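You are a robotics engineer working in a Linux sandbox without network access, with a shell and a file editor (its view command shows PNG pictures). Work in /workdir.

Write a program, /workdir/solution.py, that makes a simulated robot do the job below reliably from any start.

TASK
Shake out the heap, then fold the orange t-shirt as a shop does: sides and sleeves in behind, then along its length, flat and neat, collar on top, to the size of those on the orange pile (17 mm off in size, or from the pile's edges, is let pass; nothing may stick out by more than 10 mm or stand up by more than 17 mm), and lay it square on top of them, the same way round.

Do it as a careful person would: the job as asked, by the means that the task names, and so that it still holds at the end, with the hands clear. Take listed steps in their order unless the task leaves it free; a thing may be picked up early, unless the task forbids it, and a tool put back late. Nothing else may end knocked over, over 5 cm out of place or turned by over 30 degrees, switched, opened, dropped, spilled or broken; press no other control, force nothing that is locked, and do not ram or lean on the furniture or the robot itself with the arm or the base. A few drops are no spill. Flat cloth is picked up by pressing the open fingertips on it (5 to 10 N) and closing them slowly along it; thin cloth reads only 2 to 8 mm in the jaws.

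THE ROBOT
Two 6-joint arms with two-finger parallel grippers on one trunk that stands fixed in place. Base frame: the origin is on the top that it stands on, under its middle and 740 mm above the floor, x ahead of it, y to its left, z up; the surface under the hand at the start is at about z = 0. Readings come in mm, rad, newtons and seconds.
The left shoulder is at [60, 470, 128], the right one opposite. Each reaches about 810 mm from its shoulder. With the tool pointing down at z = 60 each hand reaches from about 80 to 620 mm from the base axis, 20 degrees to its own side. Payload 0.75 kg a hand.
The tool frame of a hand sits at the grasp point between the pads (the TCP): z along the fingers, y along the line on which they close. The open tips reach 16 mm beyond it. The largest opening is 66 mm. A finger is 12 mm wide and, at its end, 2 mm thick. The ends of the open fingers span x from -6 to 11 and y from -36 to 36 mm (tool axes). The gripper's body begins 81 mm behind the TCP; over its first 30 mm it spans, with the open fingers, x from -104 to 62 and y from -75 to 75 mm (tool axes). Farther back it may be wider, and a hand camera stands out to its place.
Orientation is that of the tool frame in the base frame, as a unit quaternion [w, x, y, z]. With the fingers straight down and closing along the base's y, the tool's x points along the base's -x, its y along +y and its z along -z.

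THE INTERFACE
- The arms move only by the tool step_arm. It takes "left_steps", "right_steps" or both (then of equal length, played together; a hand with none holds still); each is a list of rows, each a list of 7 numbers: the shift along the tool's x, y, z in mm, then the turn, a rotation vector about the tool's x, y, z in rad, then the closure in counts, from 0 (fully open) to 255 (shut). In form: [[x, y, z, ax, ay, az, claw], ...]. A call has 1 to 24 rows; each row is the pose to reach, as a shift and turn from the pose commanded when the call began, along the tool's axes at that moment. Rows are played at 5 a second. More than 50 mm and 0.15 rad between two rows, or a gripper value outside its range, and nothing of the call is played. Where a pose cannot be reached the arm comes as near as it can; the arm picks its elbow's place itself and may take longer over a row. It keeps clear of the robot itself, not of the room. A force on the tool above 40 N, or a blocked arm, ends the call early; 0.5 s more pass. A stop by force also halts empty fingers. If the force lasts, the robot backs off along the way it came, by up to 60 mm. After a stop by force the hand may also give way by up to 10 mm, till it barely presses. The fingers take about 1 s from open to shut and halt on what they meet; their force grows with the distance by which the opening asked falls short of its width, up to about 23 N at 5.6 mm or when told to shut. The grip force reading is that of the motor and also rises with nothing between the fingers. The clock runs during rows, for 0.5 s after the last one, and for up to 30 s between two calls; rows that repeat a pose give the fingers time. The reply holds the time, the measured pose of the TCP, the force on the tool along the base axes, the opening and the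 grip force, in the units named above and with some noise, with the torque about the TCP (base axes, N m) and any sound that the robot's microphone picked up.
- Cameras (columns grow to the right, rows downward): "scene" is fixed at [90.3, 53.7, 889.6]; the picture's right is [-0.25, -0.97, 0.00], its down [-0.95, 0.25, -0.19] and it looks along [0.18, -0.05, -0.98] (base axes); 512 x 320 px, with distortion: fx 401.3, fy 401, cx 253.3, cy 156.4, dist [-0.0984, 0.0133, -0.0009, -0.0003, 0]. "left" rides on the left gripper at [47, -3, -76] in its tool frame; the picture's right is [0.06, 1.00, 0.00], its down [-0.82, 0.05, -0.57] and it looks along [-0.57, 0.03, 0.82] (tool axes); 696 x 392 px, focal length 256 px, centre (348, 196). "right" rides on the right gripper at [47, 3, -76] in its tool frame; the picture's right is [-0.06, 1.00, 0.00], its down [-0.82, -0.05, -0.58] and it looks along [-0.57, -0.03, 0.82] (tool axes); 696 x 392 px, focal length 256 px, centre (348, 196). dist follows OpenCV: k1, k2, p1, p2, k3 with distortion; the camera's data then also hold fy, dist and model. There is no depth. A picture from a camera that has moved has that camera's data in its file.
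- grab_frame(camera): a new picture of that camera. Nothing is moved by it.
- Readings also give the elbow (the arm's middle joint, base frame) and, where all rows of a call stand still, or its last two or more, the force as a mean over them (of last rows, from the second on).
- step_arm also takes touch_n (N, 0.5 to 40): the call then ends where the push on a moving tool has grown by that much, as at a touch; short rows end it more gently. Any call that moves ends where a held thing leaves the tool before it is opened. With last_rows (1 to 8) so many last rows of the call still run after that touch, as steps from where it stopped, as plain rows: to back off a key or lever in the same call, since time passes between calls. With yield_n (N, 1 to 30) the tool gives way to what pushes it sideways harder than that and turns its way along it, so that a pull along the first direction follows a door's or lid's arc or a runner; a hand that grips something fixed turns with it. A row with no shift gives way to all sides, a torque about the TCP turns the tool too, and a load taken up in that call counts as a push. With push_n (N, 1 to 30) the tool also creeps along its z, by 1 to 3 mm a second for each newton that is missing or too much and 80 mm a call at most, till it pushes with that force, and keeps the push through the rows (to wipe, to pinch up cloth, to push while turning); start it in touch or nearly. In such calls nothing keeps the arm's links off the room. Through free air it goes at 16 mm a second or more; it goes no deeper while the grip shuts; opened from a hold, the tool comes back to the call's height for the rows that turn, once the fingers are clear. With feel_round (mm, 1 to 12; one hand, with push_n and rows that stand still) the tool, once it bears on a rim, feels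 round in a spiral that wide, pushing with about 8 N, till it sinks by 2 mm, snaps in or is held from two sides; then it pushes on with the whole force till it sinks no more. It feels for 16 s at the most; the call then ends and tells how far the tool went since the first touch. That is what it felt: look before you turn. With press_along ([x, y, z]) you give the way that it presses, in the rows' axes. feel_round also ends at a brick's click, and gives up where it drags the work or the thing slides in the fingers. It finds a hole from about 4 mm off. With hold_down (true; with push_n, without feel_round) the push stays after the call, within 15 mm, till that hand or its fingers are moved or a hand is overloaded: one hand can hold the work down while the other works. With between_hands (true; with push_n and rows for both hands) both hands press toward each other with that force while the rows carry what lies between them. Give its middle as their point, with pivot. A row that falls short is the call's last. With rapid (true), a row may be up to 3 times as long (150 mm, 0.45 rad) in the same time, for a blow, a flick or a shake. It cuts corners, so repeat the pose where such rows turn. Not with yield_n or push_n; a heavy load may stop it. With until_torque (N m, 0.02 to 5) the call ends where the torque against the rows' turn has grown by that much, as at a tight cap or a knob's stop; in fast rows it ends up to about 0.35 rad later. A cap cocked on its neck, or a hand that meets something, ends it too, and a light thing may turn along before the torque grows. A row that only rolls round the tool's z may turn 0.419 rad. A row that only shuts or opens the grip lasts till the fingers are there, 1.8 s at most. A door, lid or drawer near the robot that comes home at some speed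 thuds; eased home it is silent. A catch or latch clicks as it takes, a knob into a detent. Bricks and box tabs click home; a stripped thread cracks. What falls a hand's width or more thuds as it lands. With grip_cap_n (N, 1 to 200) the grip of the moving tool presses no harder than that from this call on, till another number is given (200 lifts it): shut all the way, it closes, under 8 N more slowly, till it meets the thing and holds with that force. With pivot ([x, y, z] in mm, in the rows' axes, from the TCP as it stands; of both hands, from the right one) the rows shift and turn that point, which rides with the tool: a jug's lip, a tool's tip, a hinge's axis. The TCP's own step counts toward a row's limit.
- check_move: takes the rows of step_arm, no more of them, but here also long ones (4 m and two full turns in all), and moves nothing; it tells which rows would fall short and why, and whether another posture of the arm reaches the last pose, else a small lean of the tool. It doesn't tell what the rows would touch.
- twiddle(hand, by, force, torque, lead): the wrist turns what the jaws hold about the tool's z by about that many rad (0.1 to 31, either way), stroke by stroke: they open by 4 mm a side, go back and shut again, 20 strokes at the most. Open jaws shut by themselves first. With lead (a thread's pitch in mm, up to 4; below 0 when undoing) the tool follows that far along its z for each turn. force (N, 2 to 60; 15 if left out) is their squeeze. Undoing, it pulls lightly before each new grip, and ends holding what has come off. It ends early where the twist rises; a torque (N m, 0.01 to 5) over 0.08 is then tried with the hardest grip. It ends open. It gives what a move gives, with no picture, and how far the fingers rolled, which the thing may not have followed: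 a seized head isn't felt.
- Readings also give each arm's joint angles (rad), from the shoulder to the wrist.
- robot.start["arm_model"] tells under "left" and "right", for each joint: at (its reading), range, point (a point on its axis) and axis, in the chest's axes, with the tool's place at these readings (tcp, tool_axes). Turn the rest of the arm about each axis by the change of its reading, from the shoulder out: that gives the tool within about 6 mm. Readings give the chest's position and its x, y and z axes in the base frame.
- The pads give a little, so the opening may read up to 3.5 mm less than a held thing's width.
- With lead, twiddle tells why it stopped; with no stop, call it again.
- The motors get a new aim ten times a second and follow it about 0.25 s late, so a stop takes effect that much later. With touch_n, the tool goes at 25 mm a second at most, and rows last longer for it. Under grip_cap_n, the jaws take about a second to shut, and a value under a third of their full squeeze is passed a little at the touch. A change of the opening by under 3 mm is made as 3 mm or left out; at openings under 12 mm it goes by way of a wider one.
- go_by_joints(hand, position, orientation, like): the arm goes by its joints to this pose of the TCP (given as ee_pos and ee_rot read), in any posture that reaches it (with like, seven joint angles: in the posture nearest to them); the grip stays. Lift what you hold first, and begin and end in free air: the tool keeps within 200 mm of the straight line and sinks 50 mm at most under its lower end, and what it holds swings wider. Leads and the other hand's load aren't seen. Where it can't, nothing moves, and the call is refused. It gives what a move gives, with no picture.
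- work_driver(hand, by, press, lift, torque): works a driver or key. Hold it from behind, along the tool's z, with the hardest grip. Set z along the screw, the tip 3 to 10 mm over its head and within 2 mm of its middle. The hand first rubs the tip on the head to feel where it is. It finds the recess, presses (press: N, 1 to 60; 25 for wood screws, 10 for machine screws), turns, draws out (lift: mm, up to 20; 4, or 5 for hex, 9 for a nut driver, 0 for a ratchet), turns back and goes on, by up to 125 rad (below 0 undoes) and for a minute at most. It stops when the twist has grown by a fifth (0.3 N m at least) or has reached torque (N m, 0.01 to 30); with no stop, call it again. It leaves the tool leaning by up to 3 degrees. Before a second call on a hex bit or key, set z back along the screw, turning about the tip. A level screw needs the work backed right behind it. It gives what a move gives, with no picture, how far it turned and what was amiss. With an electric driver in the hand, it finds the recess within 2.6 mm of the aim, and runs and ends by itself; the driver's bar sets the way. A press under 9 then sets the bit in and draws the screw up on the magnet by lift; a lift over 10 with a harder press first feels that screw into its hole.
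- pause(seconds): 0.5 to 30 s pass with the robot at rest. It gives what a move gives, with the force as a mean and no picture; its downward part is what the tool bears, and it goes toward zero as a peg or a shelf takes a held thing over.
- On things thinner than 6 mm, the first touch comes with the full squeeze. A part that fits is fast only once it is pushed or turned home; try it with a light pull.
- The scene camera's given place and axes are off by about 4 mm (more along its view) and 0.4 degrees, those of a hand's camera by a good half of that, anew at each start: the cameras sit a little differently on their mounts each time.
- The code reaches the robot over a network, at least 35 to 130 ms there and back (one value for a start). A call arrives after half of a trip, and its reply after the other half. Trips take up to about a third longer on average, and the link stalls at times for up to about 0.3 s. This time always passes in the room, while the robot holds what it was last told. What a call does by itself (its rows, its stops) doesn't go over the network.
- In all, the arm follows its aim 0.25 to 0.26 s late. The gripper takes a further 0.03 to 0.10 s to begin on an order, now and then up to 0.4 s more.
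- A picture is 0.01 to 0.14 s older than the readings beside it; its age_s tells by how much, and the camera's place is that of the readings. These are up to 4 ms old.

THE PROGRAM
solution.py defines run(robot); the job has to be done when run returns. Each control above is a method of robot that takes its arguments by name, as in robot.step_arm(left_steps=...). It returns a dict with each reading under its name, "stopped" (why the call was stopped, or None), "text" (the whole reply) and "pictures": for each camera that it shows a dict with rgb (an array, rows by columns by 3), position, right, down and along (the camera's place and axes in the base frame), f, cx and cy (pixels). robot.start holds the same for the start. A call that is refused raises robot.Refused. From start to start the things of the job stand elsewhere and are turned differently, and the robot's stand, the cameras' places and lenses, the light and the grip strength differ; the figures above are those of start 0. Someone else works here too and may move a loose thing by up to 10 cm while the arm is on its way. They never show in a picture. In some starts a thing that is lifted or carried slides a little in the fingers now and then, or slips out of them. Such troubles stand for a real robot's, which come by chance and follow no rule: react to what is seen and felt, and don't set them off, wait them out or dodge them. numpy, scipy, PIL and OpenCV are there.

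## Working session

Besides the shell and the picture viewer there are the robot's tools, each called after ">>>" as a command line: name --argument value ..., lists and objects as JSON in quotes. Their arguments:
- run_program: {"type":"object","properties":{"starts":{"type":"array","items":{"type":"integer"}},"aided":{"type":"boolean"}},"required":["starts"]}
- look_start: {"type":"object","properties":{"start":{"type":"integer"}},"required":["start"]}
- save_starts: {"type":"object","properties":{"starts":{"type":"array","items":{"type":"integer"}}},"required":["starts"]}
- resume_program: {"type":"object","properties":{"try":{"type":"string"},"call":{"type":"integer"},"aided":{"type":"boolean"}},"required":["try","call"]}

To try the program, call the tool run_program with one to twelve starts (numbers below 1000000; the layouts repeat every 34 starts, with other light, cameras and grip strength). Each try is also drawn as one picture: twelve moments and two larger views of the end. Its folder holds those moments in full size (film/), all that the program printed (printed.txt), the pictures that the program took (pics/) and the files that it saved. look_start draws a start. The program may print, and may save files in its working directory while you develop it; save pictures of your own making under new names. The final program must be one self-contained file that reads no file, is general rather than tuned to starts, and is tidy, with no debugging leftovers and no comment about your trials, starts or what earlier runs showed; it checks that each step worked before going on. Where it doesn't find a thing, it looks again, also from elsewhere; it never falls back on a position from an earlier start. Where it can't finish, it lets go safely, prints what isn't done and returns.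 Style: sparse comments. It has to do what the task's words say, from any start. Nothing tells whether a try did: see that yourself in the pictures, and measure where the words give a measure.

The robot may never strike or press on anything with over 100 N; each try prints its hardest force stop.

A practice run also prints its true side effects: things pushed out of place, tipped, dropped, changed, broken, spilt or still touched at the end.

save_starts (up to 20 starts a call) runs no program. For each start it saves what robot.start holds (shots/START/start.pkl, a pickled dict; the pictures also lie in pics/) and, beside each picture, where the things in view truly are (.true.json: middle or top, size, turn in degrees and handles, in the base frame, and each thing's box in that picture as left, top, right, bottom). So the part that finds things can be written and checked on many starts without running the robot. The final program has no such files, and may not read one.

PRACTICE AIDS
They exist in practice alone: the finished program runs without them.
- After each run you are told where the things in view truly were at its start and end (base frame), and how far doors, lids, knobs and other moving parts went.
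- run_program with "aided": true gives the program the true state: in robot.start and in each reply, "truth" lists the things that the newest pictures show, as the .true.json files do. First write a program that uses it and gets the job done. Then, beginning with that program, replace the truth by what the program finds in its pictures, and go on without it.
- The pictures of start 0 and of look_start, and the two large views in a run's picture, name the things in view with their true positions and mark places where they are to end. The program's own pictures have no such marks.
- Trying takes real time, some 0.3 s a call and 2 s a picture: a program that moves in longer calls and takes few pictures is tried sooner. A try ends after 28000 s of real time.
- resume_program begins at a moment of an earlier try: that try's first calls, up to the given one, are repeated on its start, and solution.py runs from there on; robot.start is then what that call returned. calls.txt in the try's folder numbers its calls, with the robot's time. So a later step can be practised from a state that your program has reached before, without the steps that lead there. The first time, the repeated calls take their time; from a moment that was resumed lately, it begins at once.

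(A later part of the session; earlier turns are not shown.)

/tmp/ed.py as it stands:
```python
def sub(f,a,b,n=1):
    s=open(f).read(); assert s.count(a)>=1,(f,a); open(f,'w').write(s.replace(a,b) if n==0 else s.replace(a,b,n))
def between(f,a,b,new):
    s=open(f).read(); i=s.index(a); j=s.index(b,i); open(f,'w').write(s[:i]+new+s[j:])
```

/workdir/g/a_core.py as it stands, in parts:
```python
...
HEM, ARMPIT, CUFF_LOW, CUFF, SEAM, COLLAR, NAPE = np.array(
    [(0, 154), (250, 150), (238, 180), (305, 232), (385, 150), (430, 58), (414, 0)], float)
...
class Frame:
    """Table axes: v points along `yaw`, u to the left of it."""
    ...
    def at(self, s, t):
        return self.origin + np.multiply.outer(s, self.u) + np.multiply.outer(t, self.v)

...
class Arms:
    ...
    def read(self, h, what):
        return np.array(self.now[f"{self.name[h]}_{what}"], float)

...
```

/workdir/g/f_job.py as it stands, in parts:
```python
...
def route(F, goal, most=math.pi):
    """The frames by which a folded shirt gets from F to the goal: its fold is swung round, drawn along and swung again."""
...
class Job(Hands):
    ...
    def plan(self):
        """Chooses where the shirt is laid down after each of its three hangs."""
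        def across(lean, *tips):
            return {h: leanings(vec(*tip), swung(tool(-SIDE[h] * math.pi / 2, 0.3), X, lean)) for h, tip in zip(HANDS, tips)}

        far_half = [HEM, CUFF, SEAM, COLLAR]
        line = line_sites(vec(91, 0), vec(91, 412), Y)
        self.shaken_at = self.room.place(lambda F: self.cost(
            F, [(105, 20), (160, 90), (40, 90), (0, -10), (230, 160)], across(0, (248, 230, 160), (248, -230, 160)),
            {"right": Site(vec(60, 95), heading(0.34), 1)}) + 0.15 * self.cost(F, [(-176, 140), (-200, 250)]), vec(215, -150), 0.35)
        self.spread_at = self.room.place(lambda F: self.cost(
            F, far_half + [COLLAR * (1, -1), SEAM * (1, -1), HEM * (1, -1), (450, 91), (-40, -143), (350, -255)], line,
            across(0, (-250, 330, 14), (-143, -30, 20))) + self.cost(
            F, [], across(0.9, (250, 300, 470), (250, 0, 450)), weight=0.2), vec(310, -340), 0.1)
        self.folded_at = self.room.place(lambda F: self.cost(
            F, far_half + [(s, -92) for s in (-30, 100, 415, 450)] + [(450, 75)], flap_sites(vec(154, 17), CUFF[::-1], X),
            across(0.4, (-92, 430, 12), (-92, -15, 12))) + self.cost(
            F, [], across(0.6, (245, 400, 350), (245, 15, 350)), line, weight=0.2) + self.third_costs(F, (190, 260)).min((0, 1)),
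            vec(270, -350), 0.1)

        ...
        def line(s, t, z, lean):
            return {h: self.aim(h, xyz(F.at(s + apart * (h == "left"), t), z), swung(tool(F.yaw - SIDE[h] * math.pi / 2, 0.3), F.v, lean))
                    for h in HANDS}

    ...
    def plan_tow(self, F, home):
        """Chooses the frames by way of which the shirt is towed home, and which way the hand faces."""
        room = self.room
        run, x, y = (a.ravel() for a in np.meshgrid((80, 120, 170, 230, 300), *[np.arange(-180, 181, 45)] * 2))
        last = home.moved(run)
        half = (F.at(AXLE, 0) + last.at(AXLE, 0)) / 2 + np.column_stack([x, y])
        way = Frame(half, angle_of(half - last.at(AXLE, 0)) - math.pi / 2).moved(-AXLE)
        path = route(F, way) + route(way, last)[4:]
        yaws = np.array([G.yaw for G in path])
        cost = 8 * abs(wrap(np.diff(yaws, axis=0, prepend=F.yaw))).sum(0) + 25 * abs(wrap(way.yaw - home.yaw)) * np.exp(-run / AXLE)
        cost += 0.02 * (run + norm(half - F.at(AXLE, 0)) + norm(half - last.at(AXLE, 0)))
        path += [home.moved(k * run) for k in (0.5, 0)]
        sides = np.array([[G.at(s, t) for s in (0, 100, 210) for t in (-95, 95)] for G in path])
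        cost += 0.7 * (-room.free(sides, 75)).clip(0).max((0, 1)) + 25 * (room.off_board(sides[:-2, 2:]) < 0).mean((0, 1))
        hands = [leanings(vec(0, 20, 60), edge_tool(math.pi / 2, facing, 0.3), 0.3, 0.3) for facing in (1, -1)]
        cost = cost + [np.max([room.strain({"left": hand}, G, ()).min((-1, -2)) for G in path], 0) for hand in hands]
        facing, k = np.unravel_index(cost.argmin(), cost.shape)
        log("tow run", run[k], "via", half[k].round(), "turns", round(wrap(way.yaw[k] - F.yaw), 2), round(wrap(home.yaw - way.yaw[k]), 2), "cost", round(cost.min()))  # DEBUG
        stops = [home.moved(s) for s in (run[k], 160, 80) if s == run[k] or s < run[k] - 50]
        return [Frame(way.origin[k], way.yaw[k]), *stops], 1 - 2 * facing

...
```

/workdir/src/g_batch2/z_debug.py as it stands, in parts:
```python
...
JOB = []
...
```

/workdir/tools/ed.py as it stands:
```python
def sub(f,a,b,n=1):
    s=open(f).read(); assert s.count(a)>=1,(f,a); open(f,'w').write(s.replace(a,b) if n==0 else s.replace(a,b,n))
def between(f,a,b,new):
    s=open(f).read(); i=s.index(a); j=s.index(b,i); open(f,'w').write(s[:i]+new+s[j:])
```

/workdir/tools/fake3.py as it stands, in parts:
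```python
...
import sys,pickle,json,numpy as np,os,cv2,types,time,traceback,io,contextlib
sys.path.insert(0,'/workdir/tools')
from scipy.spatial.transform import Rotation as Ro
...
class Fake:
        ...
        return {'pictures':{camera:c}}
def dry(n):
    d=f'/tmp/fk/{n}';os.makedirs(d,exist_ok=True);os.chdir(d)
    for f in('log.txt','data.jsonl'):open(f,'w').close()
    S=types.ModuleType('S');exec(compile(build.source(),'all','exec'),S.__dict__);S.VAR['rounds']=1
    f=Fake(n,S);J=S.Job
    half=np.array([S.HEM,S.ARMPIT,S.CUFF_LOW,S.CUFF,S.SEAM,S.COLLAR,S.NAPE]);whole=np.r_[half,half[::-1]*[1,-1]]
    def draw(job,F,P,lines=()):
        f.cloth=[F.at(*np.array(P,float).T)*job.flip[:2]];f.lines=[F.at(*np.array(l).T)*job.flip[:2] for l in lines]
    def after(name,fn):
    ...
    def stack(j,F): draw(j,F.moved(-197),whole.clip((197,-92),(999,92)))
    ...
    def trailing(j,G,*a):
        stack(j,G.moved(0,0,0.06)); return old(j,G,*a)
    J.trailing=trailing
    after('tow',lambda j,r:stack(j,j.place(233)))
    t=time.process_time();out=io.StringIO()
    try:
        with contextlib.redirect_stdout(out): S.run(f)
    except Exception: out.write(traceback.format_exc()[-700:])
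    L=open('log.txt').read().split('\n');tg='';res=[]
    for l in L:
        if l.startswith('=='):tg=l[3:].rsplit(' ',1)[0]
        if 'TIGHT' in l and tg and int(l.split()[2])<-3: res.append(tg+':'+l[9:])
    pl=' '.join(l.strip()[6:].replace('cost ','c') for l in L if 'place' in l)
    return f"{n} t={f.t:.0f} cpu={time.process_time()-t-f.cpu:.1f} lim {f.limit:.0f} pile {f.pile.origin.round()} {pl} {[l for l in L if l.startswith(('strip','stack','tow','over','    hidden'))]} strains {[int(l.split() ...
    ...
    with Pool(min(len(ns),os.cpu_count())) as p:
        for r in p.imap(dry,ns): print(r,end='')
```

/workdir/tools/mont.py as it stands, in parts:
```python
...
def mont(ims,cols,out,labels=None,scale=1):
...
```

```bash
cd /workdir; cat > /tmp/e2.py <<'E'
import sys; sys.path.insert(0,'/workdir/tools')
from ed import *
f='/workdir/g/f_job.py'
sub(f,'far_half = [HEM, CUFF, SEAM, COLLAR]','far_half = [HEM, CUFF, SEAM, COLLAR, ARMPIT, (280, 0)]')
sub(f,'        return [Frame(way.origin[k], way.yaw[k]), *stops], 1 - 2 * facing','        JOB.append((F, [Frame(way.origin[k], way.yaw[k]), *stops, home]))  # DEBUG\n        return [Frame(way.origin[k], way.yaw[k]), *stops], 1 - 2 * facing')
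f='/workdir/tools/fake3.py'
sub(f,'''    L=open('log.txt').read().split('\\n');tg=''','''    plot(S,f,n)
    L=open('log.txt').read().split('\\n');tg=''')
sub(f,'def dry(n):','''def plot(S,f,n):
    j=S.JOB[0];im=np.full((290,400,3),255,np.uint8)
    px=lambda P:np.round(np.stack([(600-P[...,1])/3,(660-P[...,0])/3],-1)).astype(np.int32)
    def poly(F,P,c,t=1): cv2.polylines(im,[px(F.at(*np.array(P,float).T))],True,c,t,cv2.LINE_AA)
    box=lambda a,b:[(-a,-b),(a,-b),(a,b),(-a,b)]
    for p,r in(((0,0),45),((60,470),90),((60,-470),90),((60,470),65),((60,-470),65)): cv2.circle(im,tuple(map(int,px(np.array(p)))),r//3,(0,0,0),1)
    y=int((660-j.room.limit)/3);cv2.line(im,(0,y),(400,y),(0,0,0),3 if j.room.wall else 1)
    poly(j.room.pile,box(115,140),(200,100,0));poly(j.room.pile,box(94,114),(0,100,255),2)
    half=np.array([S.HEM,S.ARMPIT,S.CUFF_LOW,S.CUFF,S.SEAM,S.COLLAR,S.NAPE]);whole=np.r_[half,half[::-1]*[1,-1]]
    poly(j.spread_at,whole,(0,170,0));poly(j.folded_at,whole.clip((0,-92),999),(0,0,220))
    if len(S.JOB)>2:
        F,stops=S.JOB[-1];R=[(0,-93),(0,93),(215,93),(215,-93)];poly(F,R,(200,0,200),2);P=[F.origin]
        for G in stops:
            for H in S.route(F,G): P.append(H.origin)
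            F=G
            if G is not stops[-1]: poly(G,R,(220,170,220))
        cv2.polylines(im,[px(np.array(P))],False,(120,0,120),1,cv2.LINE_AA)
    cv2.putText(im,str(n),(5,20),0,.7,(0,0,0),2);cv2.rectangle(im,(0,0),(399,289),(128,128,128));cv2.imwrite('plan.png',im)
def dry(n):''')
sub(f,"        for r in p.imap(dry,ns): print(r,end='')","""        for r in p.imap(dry,ns): print(r,end='')
    from mont import mont
    mont([cv2.imread(f'/tmp/fk/{n}/plan.png') for n in ns],6,'/workdir/view/a.png',['']*len(ns))""")
E
python3 /tmp/e2.py; time OMP_NUM_THREADS=1 python3 tools/fake3.py 2>&1 | cut -c1-330
```

```text
0 t=224 cpu=9.2 lim 646 pile [  99. -257.] [ 215. -150.] 0.35 c0 [ 360. -258.] 0.1 c14 [ 320. -318.] 0.3 c50 ['strip 429 184 order 0 drag 250 cost 25', 'stack 230 183 [199.  67.] -2.84', 'tow run 170 via [324. 277.] turns 1.38 -0.02 cost 40', 'over [ -6. -16.  -6.  -7.]'] strains [6, 0, 0, 0, 0, 2, 4, 6, 0, 0, 6]
      ready: left -35 row 23 [[311.0, 409.0, 90.0]]
1 t=220 cpu=9.0 lim 562 pile [345. 298.] [ 215. -150.] 0.35 c0 [ 296. -308.] -0.03 c27 [ 370. -250.] 0.5 c43 ['strip 431 186 order 0 drag 250 cost 20', 'stack 231 184 [174. 104.] -2.64', 'tow run 80 via [148. 108.] turns -0.83 -1.57 cost 59', 'over [ -5. -14.  -6.  -6.]'] strains [5, 0, 0, 0, 0, 0, 4, 5, 0, 0, 5]
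2 t=224 cpu=9.5 lim 598 pile [  20. -252.] [ 165. -150.] 0.35 c3 [ 342. -240.] 0.1 c14 [ 320. -300.] 0.3 c48 ['strip 429 185 order 0 drag 230 cost 24', 'stack 232 184 [206.  68.] -2.84', 'tow run 170 via [333. 272.] turns 1.35 -0.03 cost 40', 'over [ -6. -16.  -5.  -7.]'] strains [4, 0, 0, 0, 0, 1, 2, 4, 0, 0, 4]
      ready: left -30 row 11 [[332.0, 267.0, 45.0]]
3 t=224 cpu=9.6 lim 742 pile [ 150. -202.] [ 233. -164.] 0.35 c1 [ 392. -308.] 0.1 c18 [ 402. -314.] 0.37 c58 ['strip 429 185 order 0 drag 150 cost 32', 'stack 232 184 [288. -31.] -2.77', 'tow run 80 via [309. 186.] turns 1.16 -0.09 cost 41', 'over [ -6. -14.  -6.  -7.]'] strains [5, 4, 0, 0, 0, 4, 0, 5, 0, 0, 5]
      dragged: right -47 row 13 [[283.0, -214.0, 76.0]]
      folded: right -31 row 1 [[305.0, -270.0, 136.0]]
4 t=222 cpu=10.1 lim 550 pile [  -7. -217.] [ 115. -150.] 0.35 c6 [ 346. -240.] 0.17 c20 [ 270. -336.] 0.17 c63 ['strip 430 185 order 0 drag 190 cost 29', 'stack 231 184 [210.   5.] -2.97', 'tow run 120 via [239. 146.] turns 1.13 -0.02 cost 26', 'over [ -7. -14.  -6.  -7.]'] strains [4, 0, 0, 6, 0, 4, 4, 4, 0, 0, 4]
5 t=224 cpu=9.6 lim 552 pile [341. 236.] [ 233. -200.] 0.35 c3 [ 378. -354.] 0.23 c29 [ 356. -386.] 0.24 c65 ['strip 430 186 order 0 drag 270 cost 32', 'stack 230 183 [253.  26.] -2.91', 'tow run 170 via [128.  99.] turns -0.66 -0.69 cost 35', 'over [ -6. -13.  -5.  -5.]'] strains [6, 0, 0, 0, 0, 8, 0, 6, 0, 0, 6]
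6 t=222 cpu=9.4 lim 542 pile [314. 333.] [ 215. -150.] 0.35 c0 [ 278. -272.] -0.03 c24 [ 370. -250.] 0.5 c40 ['strip 430 185 order 0 drag 250 cost 17', 'stack 230 183 [173. 103.] -2.64', 'tow run 80 via [129. 156.] turns -0.82 -1.34 cost 63', 'over [ -6. -14.  -6.  -6.]'] strains [5, 0, 0, 0, 0, 0, 4, 5, 0, 0, 5]
7 t=239 cpu=9.8 lim 504 pile [315. 154.] [ 183. -250.] 0.35 c6 [ 342. -426.] 0.36 c46 [ 338. -450.] 0.23 c74 ['strip 430 186 order 0 drag 270 cost 35', 'stack 231 184 [239. -34.] -2.91', 'tow run 80 via [143. 172.] turns -1.85 -0.08 cost 45', 'over [ -6. -13.  -6.  -6.]'] strains [7, 14, 0, 0, 0, 13, 2, 7, 0, 0, 7]
      ready: left -47 row 21 [[184.0, 300.0, 90.0]]
8 t=226 cpu=9.7 lim 548 pile [ -40. -235.] [ 115. -150.] 0.35 c6 [ 278. -272.] -0.03 c24 [ 288. -318.] 0.24 c53 ['strip 430 185 order 0 drag 250 cost 25', 'stack 230 183 [191.  73.] -2.9', 'tow run 170 via [246. 214.] turns 1.04 0.3 cost 37', 'over [ -6. -16.  -7.  -7.]'] strains [2, 0, 0, 0, 0, 2, 4, 2, 0, 0, 2]
      ready: left -45 row 15 [[232.0, 347.0, 70.0]]
9 t=225 cpu=9.5 lim 690 pile [  78. -217.] [ 215. -150.] 0.35 c0 [ 374. -290.] 0.1 c14 [ 320. -318.] 0.3 c52 ['strip 429 185 order 0 drag 190 cost 27', 'stack 230 182 [216.   9.] -2.84', 'tow run 170 via [322. 221.] turns 1.26 0.02 cost 38', 'over [ -7. -14.  -7.  -7.]'] strains [5, 4, 0, 0, 0, 2, 4, 5, 0, 0, 5]
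      ready: left -31 row 21 [[311.0, 353.0, 90.0]]
10 t=227 cpu=9.4 lim 742 pile [ 120. -252.] [ 215. -150.] 0.35 c0 [ 392. -276.] 0.1 c15 [ 402. -314.] 0.37 c52 ['strip 430 185 order 0 drag 210 cost 30', 'stack 230 184 [267.  25.] -2.77', 'tow run 170 via [374. 254.] turns 0.88 0.39 cost 42', 'over [ -7. -15.  -6.  -6.]'] strains [6, 6, 0, 0, 0, 4, 0, 6, 0, 0, 6]
      dragged: right -48 row 12 [[262.0, -160.0, 66.0]]
      folded: right -40 row 1 [[289.0, -218.0, 137.0]]
      ready: left -31 row 23 [[361.0, 386.0, 90.0]]
11 t=240 cpu=9.6 lim 752 pile [ 181. -209.] [ 215. -182.] 0.35 c2 [ 392. -340.] 0.23 c19 [ 402. -368.] 0.37 c57 ['strip 429 184 order 0 drag 270 cost 28', 'stack 231 183 [246.  26.] -2.77', 'tow run 170 via [483. 233.] turns 1.3 -0.03 cost 45', 'over [ -7. -15.  -6.  -7.]'] strains [6, 0, 0, 0, 0, 6, 0, 6, 1, 0, 6]
      stack: left -33 row 23 [[119.0, 212.0, 174.0]]
      stack: left -27 row 0 [[113.0, 210.0, 173.0]]
      stack: left -32 row 2 [[119.0, 212.0, 187.0]]
      towing: left -31 row 7 [[204.0, 206.0, 90.0]]
12 t=225 cpu=9.3 lim 556 pile [321. 254.] [ 215. -150.] 0.35 c0 [ 378. -354.] 0.23 c29 [ 334. -332.] 0.23 c57 ['strip 429 186 order 0 drag 210 cost 31', 'stack 231 184 [250.  24.] -2.92', 'tow run 80 via [151. 103.] turns -0.55 -1.16 cost 52', 'over [ -6. -14.  -6.  -5.]'] strains [6, 0, 0, 0, 0, 5, 1, 6, 0, 0, 6]
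13 t=225 cpu=9.2 lim 560 pile [324. 267.] [ 215. -150.] 0.35 c0 [ 396. -354.] 0.23 c28 [ 406. -350.] 0.37 c56 ['strip 430 186 order 0 drag 250 cost 27', 'stack 231 183 [256.  28.] -2.77', 'tow run 80 via [167. 108.] turns -0.62 -1.12 cost 50', 'over [ -6. -14.  -6.  -5.]'] strains [6, 0, 0, 0, 0, 6, 0, 6, 0, 0, 6]
      dragged: right -40 row 14 [[251.0, -158.0, 66.0]]
      folded: right -41 row 2 [[293.0, -238.0, 145.0]]
14 t=246 cpu=10.9 lim 742 pile [ 190. -245.] [ 179. -164.] 0.35 c3 [ 410. -308.] 0.17 c30 [ 420. -332.] 0.37 c66 ['    hidden [ 496. -233.]', '    hidden [ 481. -257.]', '    hidden [ 481. -257.]', '    hidden [ 460. -287.]', 'strip 430 185 order 0 drag 230 cost 28', 'stack 231 183 [281.  26.] -2.77', 'tow run 170 via [460. 183.
      dragged: right -44 row 15 [[275.0, -160.0, 66.0]]
      folded: right -46 row 1 [[303.0, -223.0, 139.0]]
      stack: left -31 row 19 [[126.0, 271.0, 175.0]]
      stack: left -31 row 2 [[121.0, 270.0, 187.0]]
      towing: left -33 row 6 [[107.0, 265.0, 77.0]]
      landed: left -48 row 2 [[99.0, 266.0, 175.0]]
15 t=231 cpu=9.4 lim 514 pile [252. 191.] [ 197. -218.] 0.35 c4 [ 360. -390.] 0.3 c36 [  70. -350.] -0.3 c76 ['strip 429 186 order 1 drag 170 cost 28', 'stack 231 184 [163. -43.] 2.83', 'tow run 80 via [124. 117.] turns 0.08 -1.05 cost 57', 'over [ -6. -13.  -6.  -5.]'] strains [6, 27, 0, 0, 5, 13, 0, 6, 0, 0, 6]
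16 t=226 cpu=9.5 lim 698 pile [  89. -270.] [ 215. -150.] 0.35 c0 [ 360. -258.] 0.1 c14 [ 320. -300.] 0.3 c49 ['strip 430 185 order 0 drag 230 cost 24', 'stack 231 183 [203.  68.] -2.84', 'tow run 170 via [366. 286.] turns 1.17 0.2 cost 43', 'over [ -7. -15.  -6.  -6.]'] strains [6, 0, 0, 0, 0, 1, 2, 6, 0, 0, 6]
      ready: left -32 row 16 [[362.0, 273.0, 90.0]]
      ready: left -43 row 4 [[326.0, 412.0, 90.0]]
17 t=242 cpu=9.9 lim 742 pile [ 164. -238.] [ 215. -150.] 0.35 c0 [ 374. -290.] 0.1 c14 [ 402. -314.] 0.37 c52 ['strip 430 185 order 0 drag 210 cost 30', 'stack 230 183 [267.  28.] -2.77', 'tow run 230 via [457. 301.] turns 0.3 1.35 cost 54', 'over [ -6. -16.  -6.  -6.]'] strains [6, 5, 0, 0, 0, 4, 0, 6, 0, 0, 6]
      dragged: right -46 row 12 [[263.0, -159.0, 66.0]]
      folded: right -45 row 1 [[290.0, -218.0, 137.0]]
      towing: left -33 row 4 [[283.0, 290.0, 90.0]]
18 t=226 cpu=10.1 lim 534 pile [  -3. -210.] [ 101. -164.] 0.35 c7 [ 278. -290.] -0.03 c29 [ 252. -336.] 0.16 c71 ['strip 429 185 order 0 drag 190 cost 29', 'stack 231 184 [195.   2.] -2.98', 'tow run 80 via [215. 113.] turns 0.69 0.62 cost 38', 'over [ -7. -15.  -6.  -6.]'] strains [4, 0, 0, 0, 0, 4, 5, 4, 0, 0, 4]
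19 t=221 cpu=9.9 lim 598 pile [   6. -219.] [ 165. -150.] 0.35 c3 [ 342. -240.] 0.1 c14 [ 370. -250.] 0.5 c60 ['strip 429 186 order 0 drag 190 cost 23', 'stack 230 183 [203.  50.] -2.64', 'tow run 80 via [248. 147.] turns 0.65 0.26 cost 30', 'over [ -7. -15.  -6.  -6.]'] strains [4, 5, 0, 0, 0, 1, 4, 4, 0, 0, 4]
      dragged: right -46 row 13 [[220.0, -139.0, 66.0]]
      folded: right -48 row 1 [[260.0, -198.0, 140.0]]
20 t=218 cpu=9.1 lim 552 pile [351. 309.] [ 215. -150.] 0.35 c0 [ 278. -272.] -0.03 c24 [ 320. -282.] 0.37 c48 ['strip 431 186 order 0 drag 270 cost 24', 'stack 231 185 [163. 115.] -2.77', 'tow run 80 via [178.  93.] turns -0.6 -1.31 cost 47', 'over [ -6. -14.  -6.  -6.]'] strains [5, 0, 0, 0, 0, 0, 5, 5, 0, 0, 5]
21 t=217 cpu=9.3 lim 554 pile [309. 376.] [ 215. -150.] 0.35 c0 [ 246. -190.] -0.03 c21 [ 370. -250.] 0.5 c40 ['strip 431 186 order 0 drag 250 cost 18', 'stack 232 184 [174. 104.] -2.64', 'tow run 80 via [130. 151.] turns -0.83 -0.89 cost 50', 'over [ -6. -14.  -6.  -5.]'] strains [5, 0, 0, 0, 0, 0, 4, 5, 0, 0, 5]
22 t=238 cpu=9.6 lim 554 pile [331. 136.] [ 183. -250.] 0.35 c6 [ 360. -422.] 0.44 c48 [ 334. -450.] 0.23 c74 ['strip 430 186 order 0 drag 250 cost 40', 'stack 231 184 [239. -52.] -2.92', 'tow run 80 via [152. 160.] turns -1.73 -0.29 cost 48', 'over [ -6. -14.  -6.  -5.]'] strains [7, 1, 0, 0, 0, 13, 2, 7, 1, 0, 7]
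      ready: left -48 row 20 [[191.0, 289.0, 90.0]]
23 t=228 cpu=9.8 lim 546 pile [ -40. -250.] [ 115. -150.] 0.35 c6 [ 328. -208.] 0.1 c16 [ 370. -250.] 0.5 c67 ['strip 429 186 order 0 drag 250 cost 18', 'stack 231 182 [172. 102.] -2.64', 'tow run 230 via [286. 243.] turns 0.93 0.13 cost 38', 'over [ -8. -16.  -7.  -7.]'] strains [2, 0, 0, 0, 2, 15, 5, 2, 0, 0, 2]
      ready: left -48 row 21 [[271.0, 375.0, 57.0]]
24 t=228 cpu=9.0 lim 496 pile [ -96. -222.] [  65. -150.] 0.35 c9 [ 228. -240.] 0.1 c35 [ 206. -300.] 0.17 c64 ['strip 431 185 order 0 drag 270 cost 30', 'stack 231 183 [133. 118.] -2.98', 'tow run 120 via [155. 113.] turns 0.85 0.23 cost 25', 'over [ -6. -15.  -6.  -7.]'] strains [1, 0, 0, 0, 0, 0, 8, 2, 0, 0, 2]
      dropped: left -36 row 5 [[-11.0, 29.0, 40.0]]
      dropped: left -27 row 1 [[24.0, 61.0, 139.0]]
25 t=230 cpu=10.0 lim 532 pile [ -85. -200.] [ 101. -150.] 0.35 c7 [ 296. -272.] 0.04 c30 [ 220. -318.] 0.1 c58 ['strip 430 185 order 0 drag 230 cost 28', 'stack 231 183 [181.  67.] -3.04', 'tow run 170 via [209. 192.] turns 1.35 0.12 cost 33', 'over [ -8. -14.  -7.  -8.]'] strains [2, 0, 0, 0, 0, 2, 2, 2, 0, 0, 2]
26 t=225 cpu=9.1 lim 650 pile [  33. -202.] [ 215. -150.] 0.35 c0 [ 392. -276.] 0.1 c15 [ 302. -336.] 0.23 c54 ['strip 429 185 order 0 drag 250 cost 28', 'stack 232 184 [207.  55.] -2.91', 'tow run 170 via [334. 244.] turns 1.56 -0.12 cost 42', 'over [ -5. -15.  -6.  -6.]'] strains [4, 0, 0, 0, 0, 4, 2, 4, 0, 0, 4]
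      ready: left -36 row 12 [[337.0, 252.0, 83.0]]
27 t=233 cpu=9.8 lim 540 pile [ -70. -235.] [  97. -150.] 0.35 c7 [ 310. -208.] 0.1 c14 [ 288. -282.] 0.3 c51 ['strip 430 186 order 0 drag 210 cost 26', 'stack 232 184 [178.  68.] -2.84', 'tow run 230 via [305. 270.] turns 1.37 -0.01 cost 41', 'over [ -6. -14.  -6.  -7.]'] strains [2, 0, 0, 0, 0, 0, 4, 2, 0, 0, 2]
      ready: left -48 row 20 [[293.0, 400.0, 25.0]]
28 t=215 cpu=8.7 lim 548 pile [351. 392.] [ 215. -150.] 0.35 c0 [ 310. -208.] 0.1 c14 [ 370. -250.] 0.5 c40 ['strip 430 186 order 0 drag 250 cost 17', 'stack 231 184 [174. 107.] -2.65', 'tow run 80 via [192. 129.] turns -0.63 -1.32 cost 49', 'over [ -5. -14.  -6.  -6.]'] strains [4, 0, 0, 0, 0, 0, 4, 4, 0, 0, 4]
29 t=230 cpu=10.2 lim 606 pile [  46. -238.] [ 165. -150.] 0.35 c3 [ 378. -276.] 0.1 c22 [ 370. -250.] 0.5 c49 ['    hidden [553.  49.]', 'strip 430 185 order 0 drag 130 cost 24', 'stack 231 184 [230.  -0.] -2.64', 'tow run 170 via [326. 171.] turns 0.57 0.36 cost 39', 'over [ -7. -15.  -6.  -6.]'] strains [5, 0, 0, 208, 0, 0, 0
      dragged: right -41 row 12 [[243.0, -181.0, 76.0]]
      folded: right -44 row 2 [[280.0, -244.0, 140.0]]
30 t=220 cpu=8.7 lim 552 pile [327. 384.] [ 215. -150.] 0.35 c0 [ 260. -190.] -0.03 c18 [ 370. -250.] 0.5 c40 ['strip 430 186 order 0 drag 250 cost 17', 'stack 230 184 [173. 104.] -2.64', 'tow run 80 via [135. 177.] turns -0.81 -1.28 cost 71', 'over [ -6. -15.  -6.  -6.]'] strains [5, 0, 0, 0, 0, 0, 5, 5, 0, 0, 5]
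31 t=233 cpu=11.0 lim 760 pile [ 199. -219.] [ 201. -218.] 0.35 c4 [ 428. -290.] 0.1 c35 [ 356. -350.] 0.17 c75 ['    hidden [ 284. -335.]', '    hidden [ 284. -335.]', '    hidden [ 284. -335.]', 'strip 430 185 order 0 drag 190 cost 34', 'stack 229 183 [296. -12.] -2.98', 'tow run 170 via [452. 127.] turns 0.99 0.09 cost 37', '
32 t=240 cpu=10.1 lim 558 pile [351. 156.] [ 201. -218.] 0.35 c4 [ 360. -408.] 0.36 c41 [ 334. -450.] 0.23 c70 ['strip 431 185 order 0 drag 270 cost 35', 'stack 231 184 [234. -34.] -2.91', 'tow run 80 via [209. 192.] turns -1.27 -0.97 cost 58', 'over [ -5. -14.  -6.  -5.]'] strains [7, 26, 0, 0, 0, 13, 2, 7, 5, 0, 7]
      ready: left -35 row 18 [[245.0, 324.0, 90.0]]
33 t=225 cpu=9.7 lim 594 pile [ -23. -249.] [ 165. -150.] 0.35 c3 [ 342. -240.] 0.1 c14 [ 370. -250.] 0.5 c46 ['strip 430 185 order 0 drag 250 cost 18', 'stack 231 183 [172. 103.] -2.64', 'tow run 170 via [264. 238.] turns 1.07 -0.05 cost 36', 'over [ -6. -16.  -6.  -7.]'] strains [2, 0, 0, 0, 0, 2, 4, 3, 0, 0, 3]
      ready: left -47 row 21 [[252.0, 369.0, 81.0]]
real	4m0.877s
user	7m24.628s
sys	0m19.915s
```

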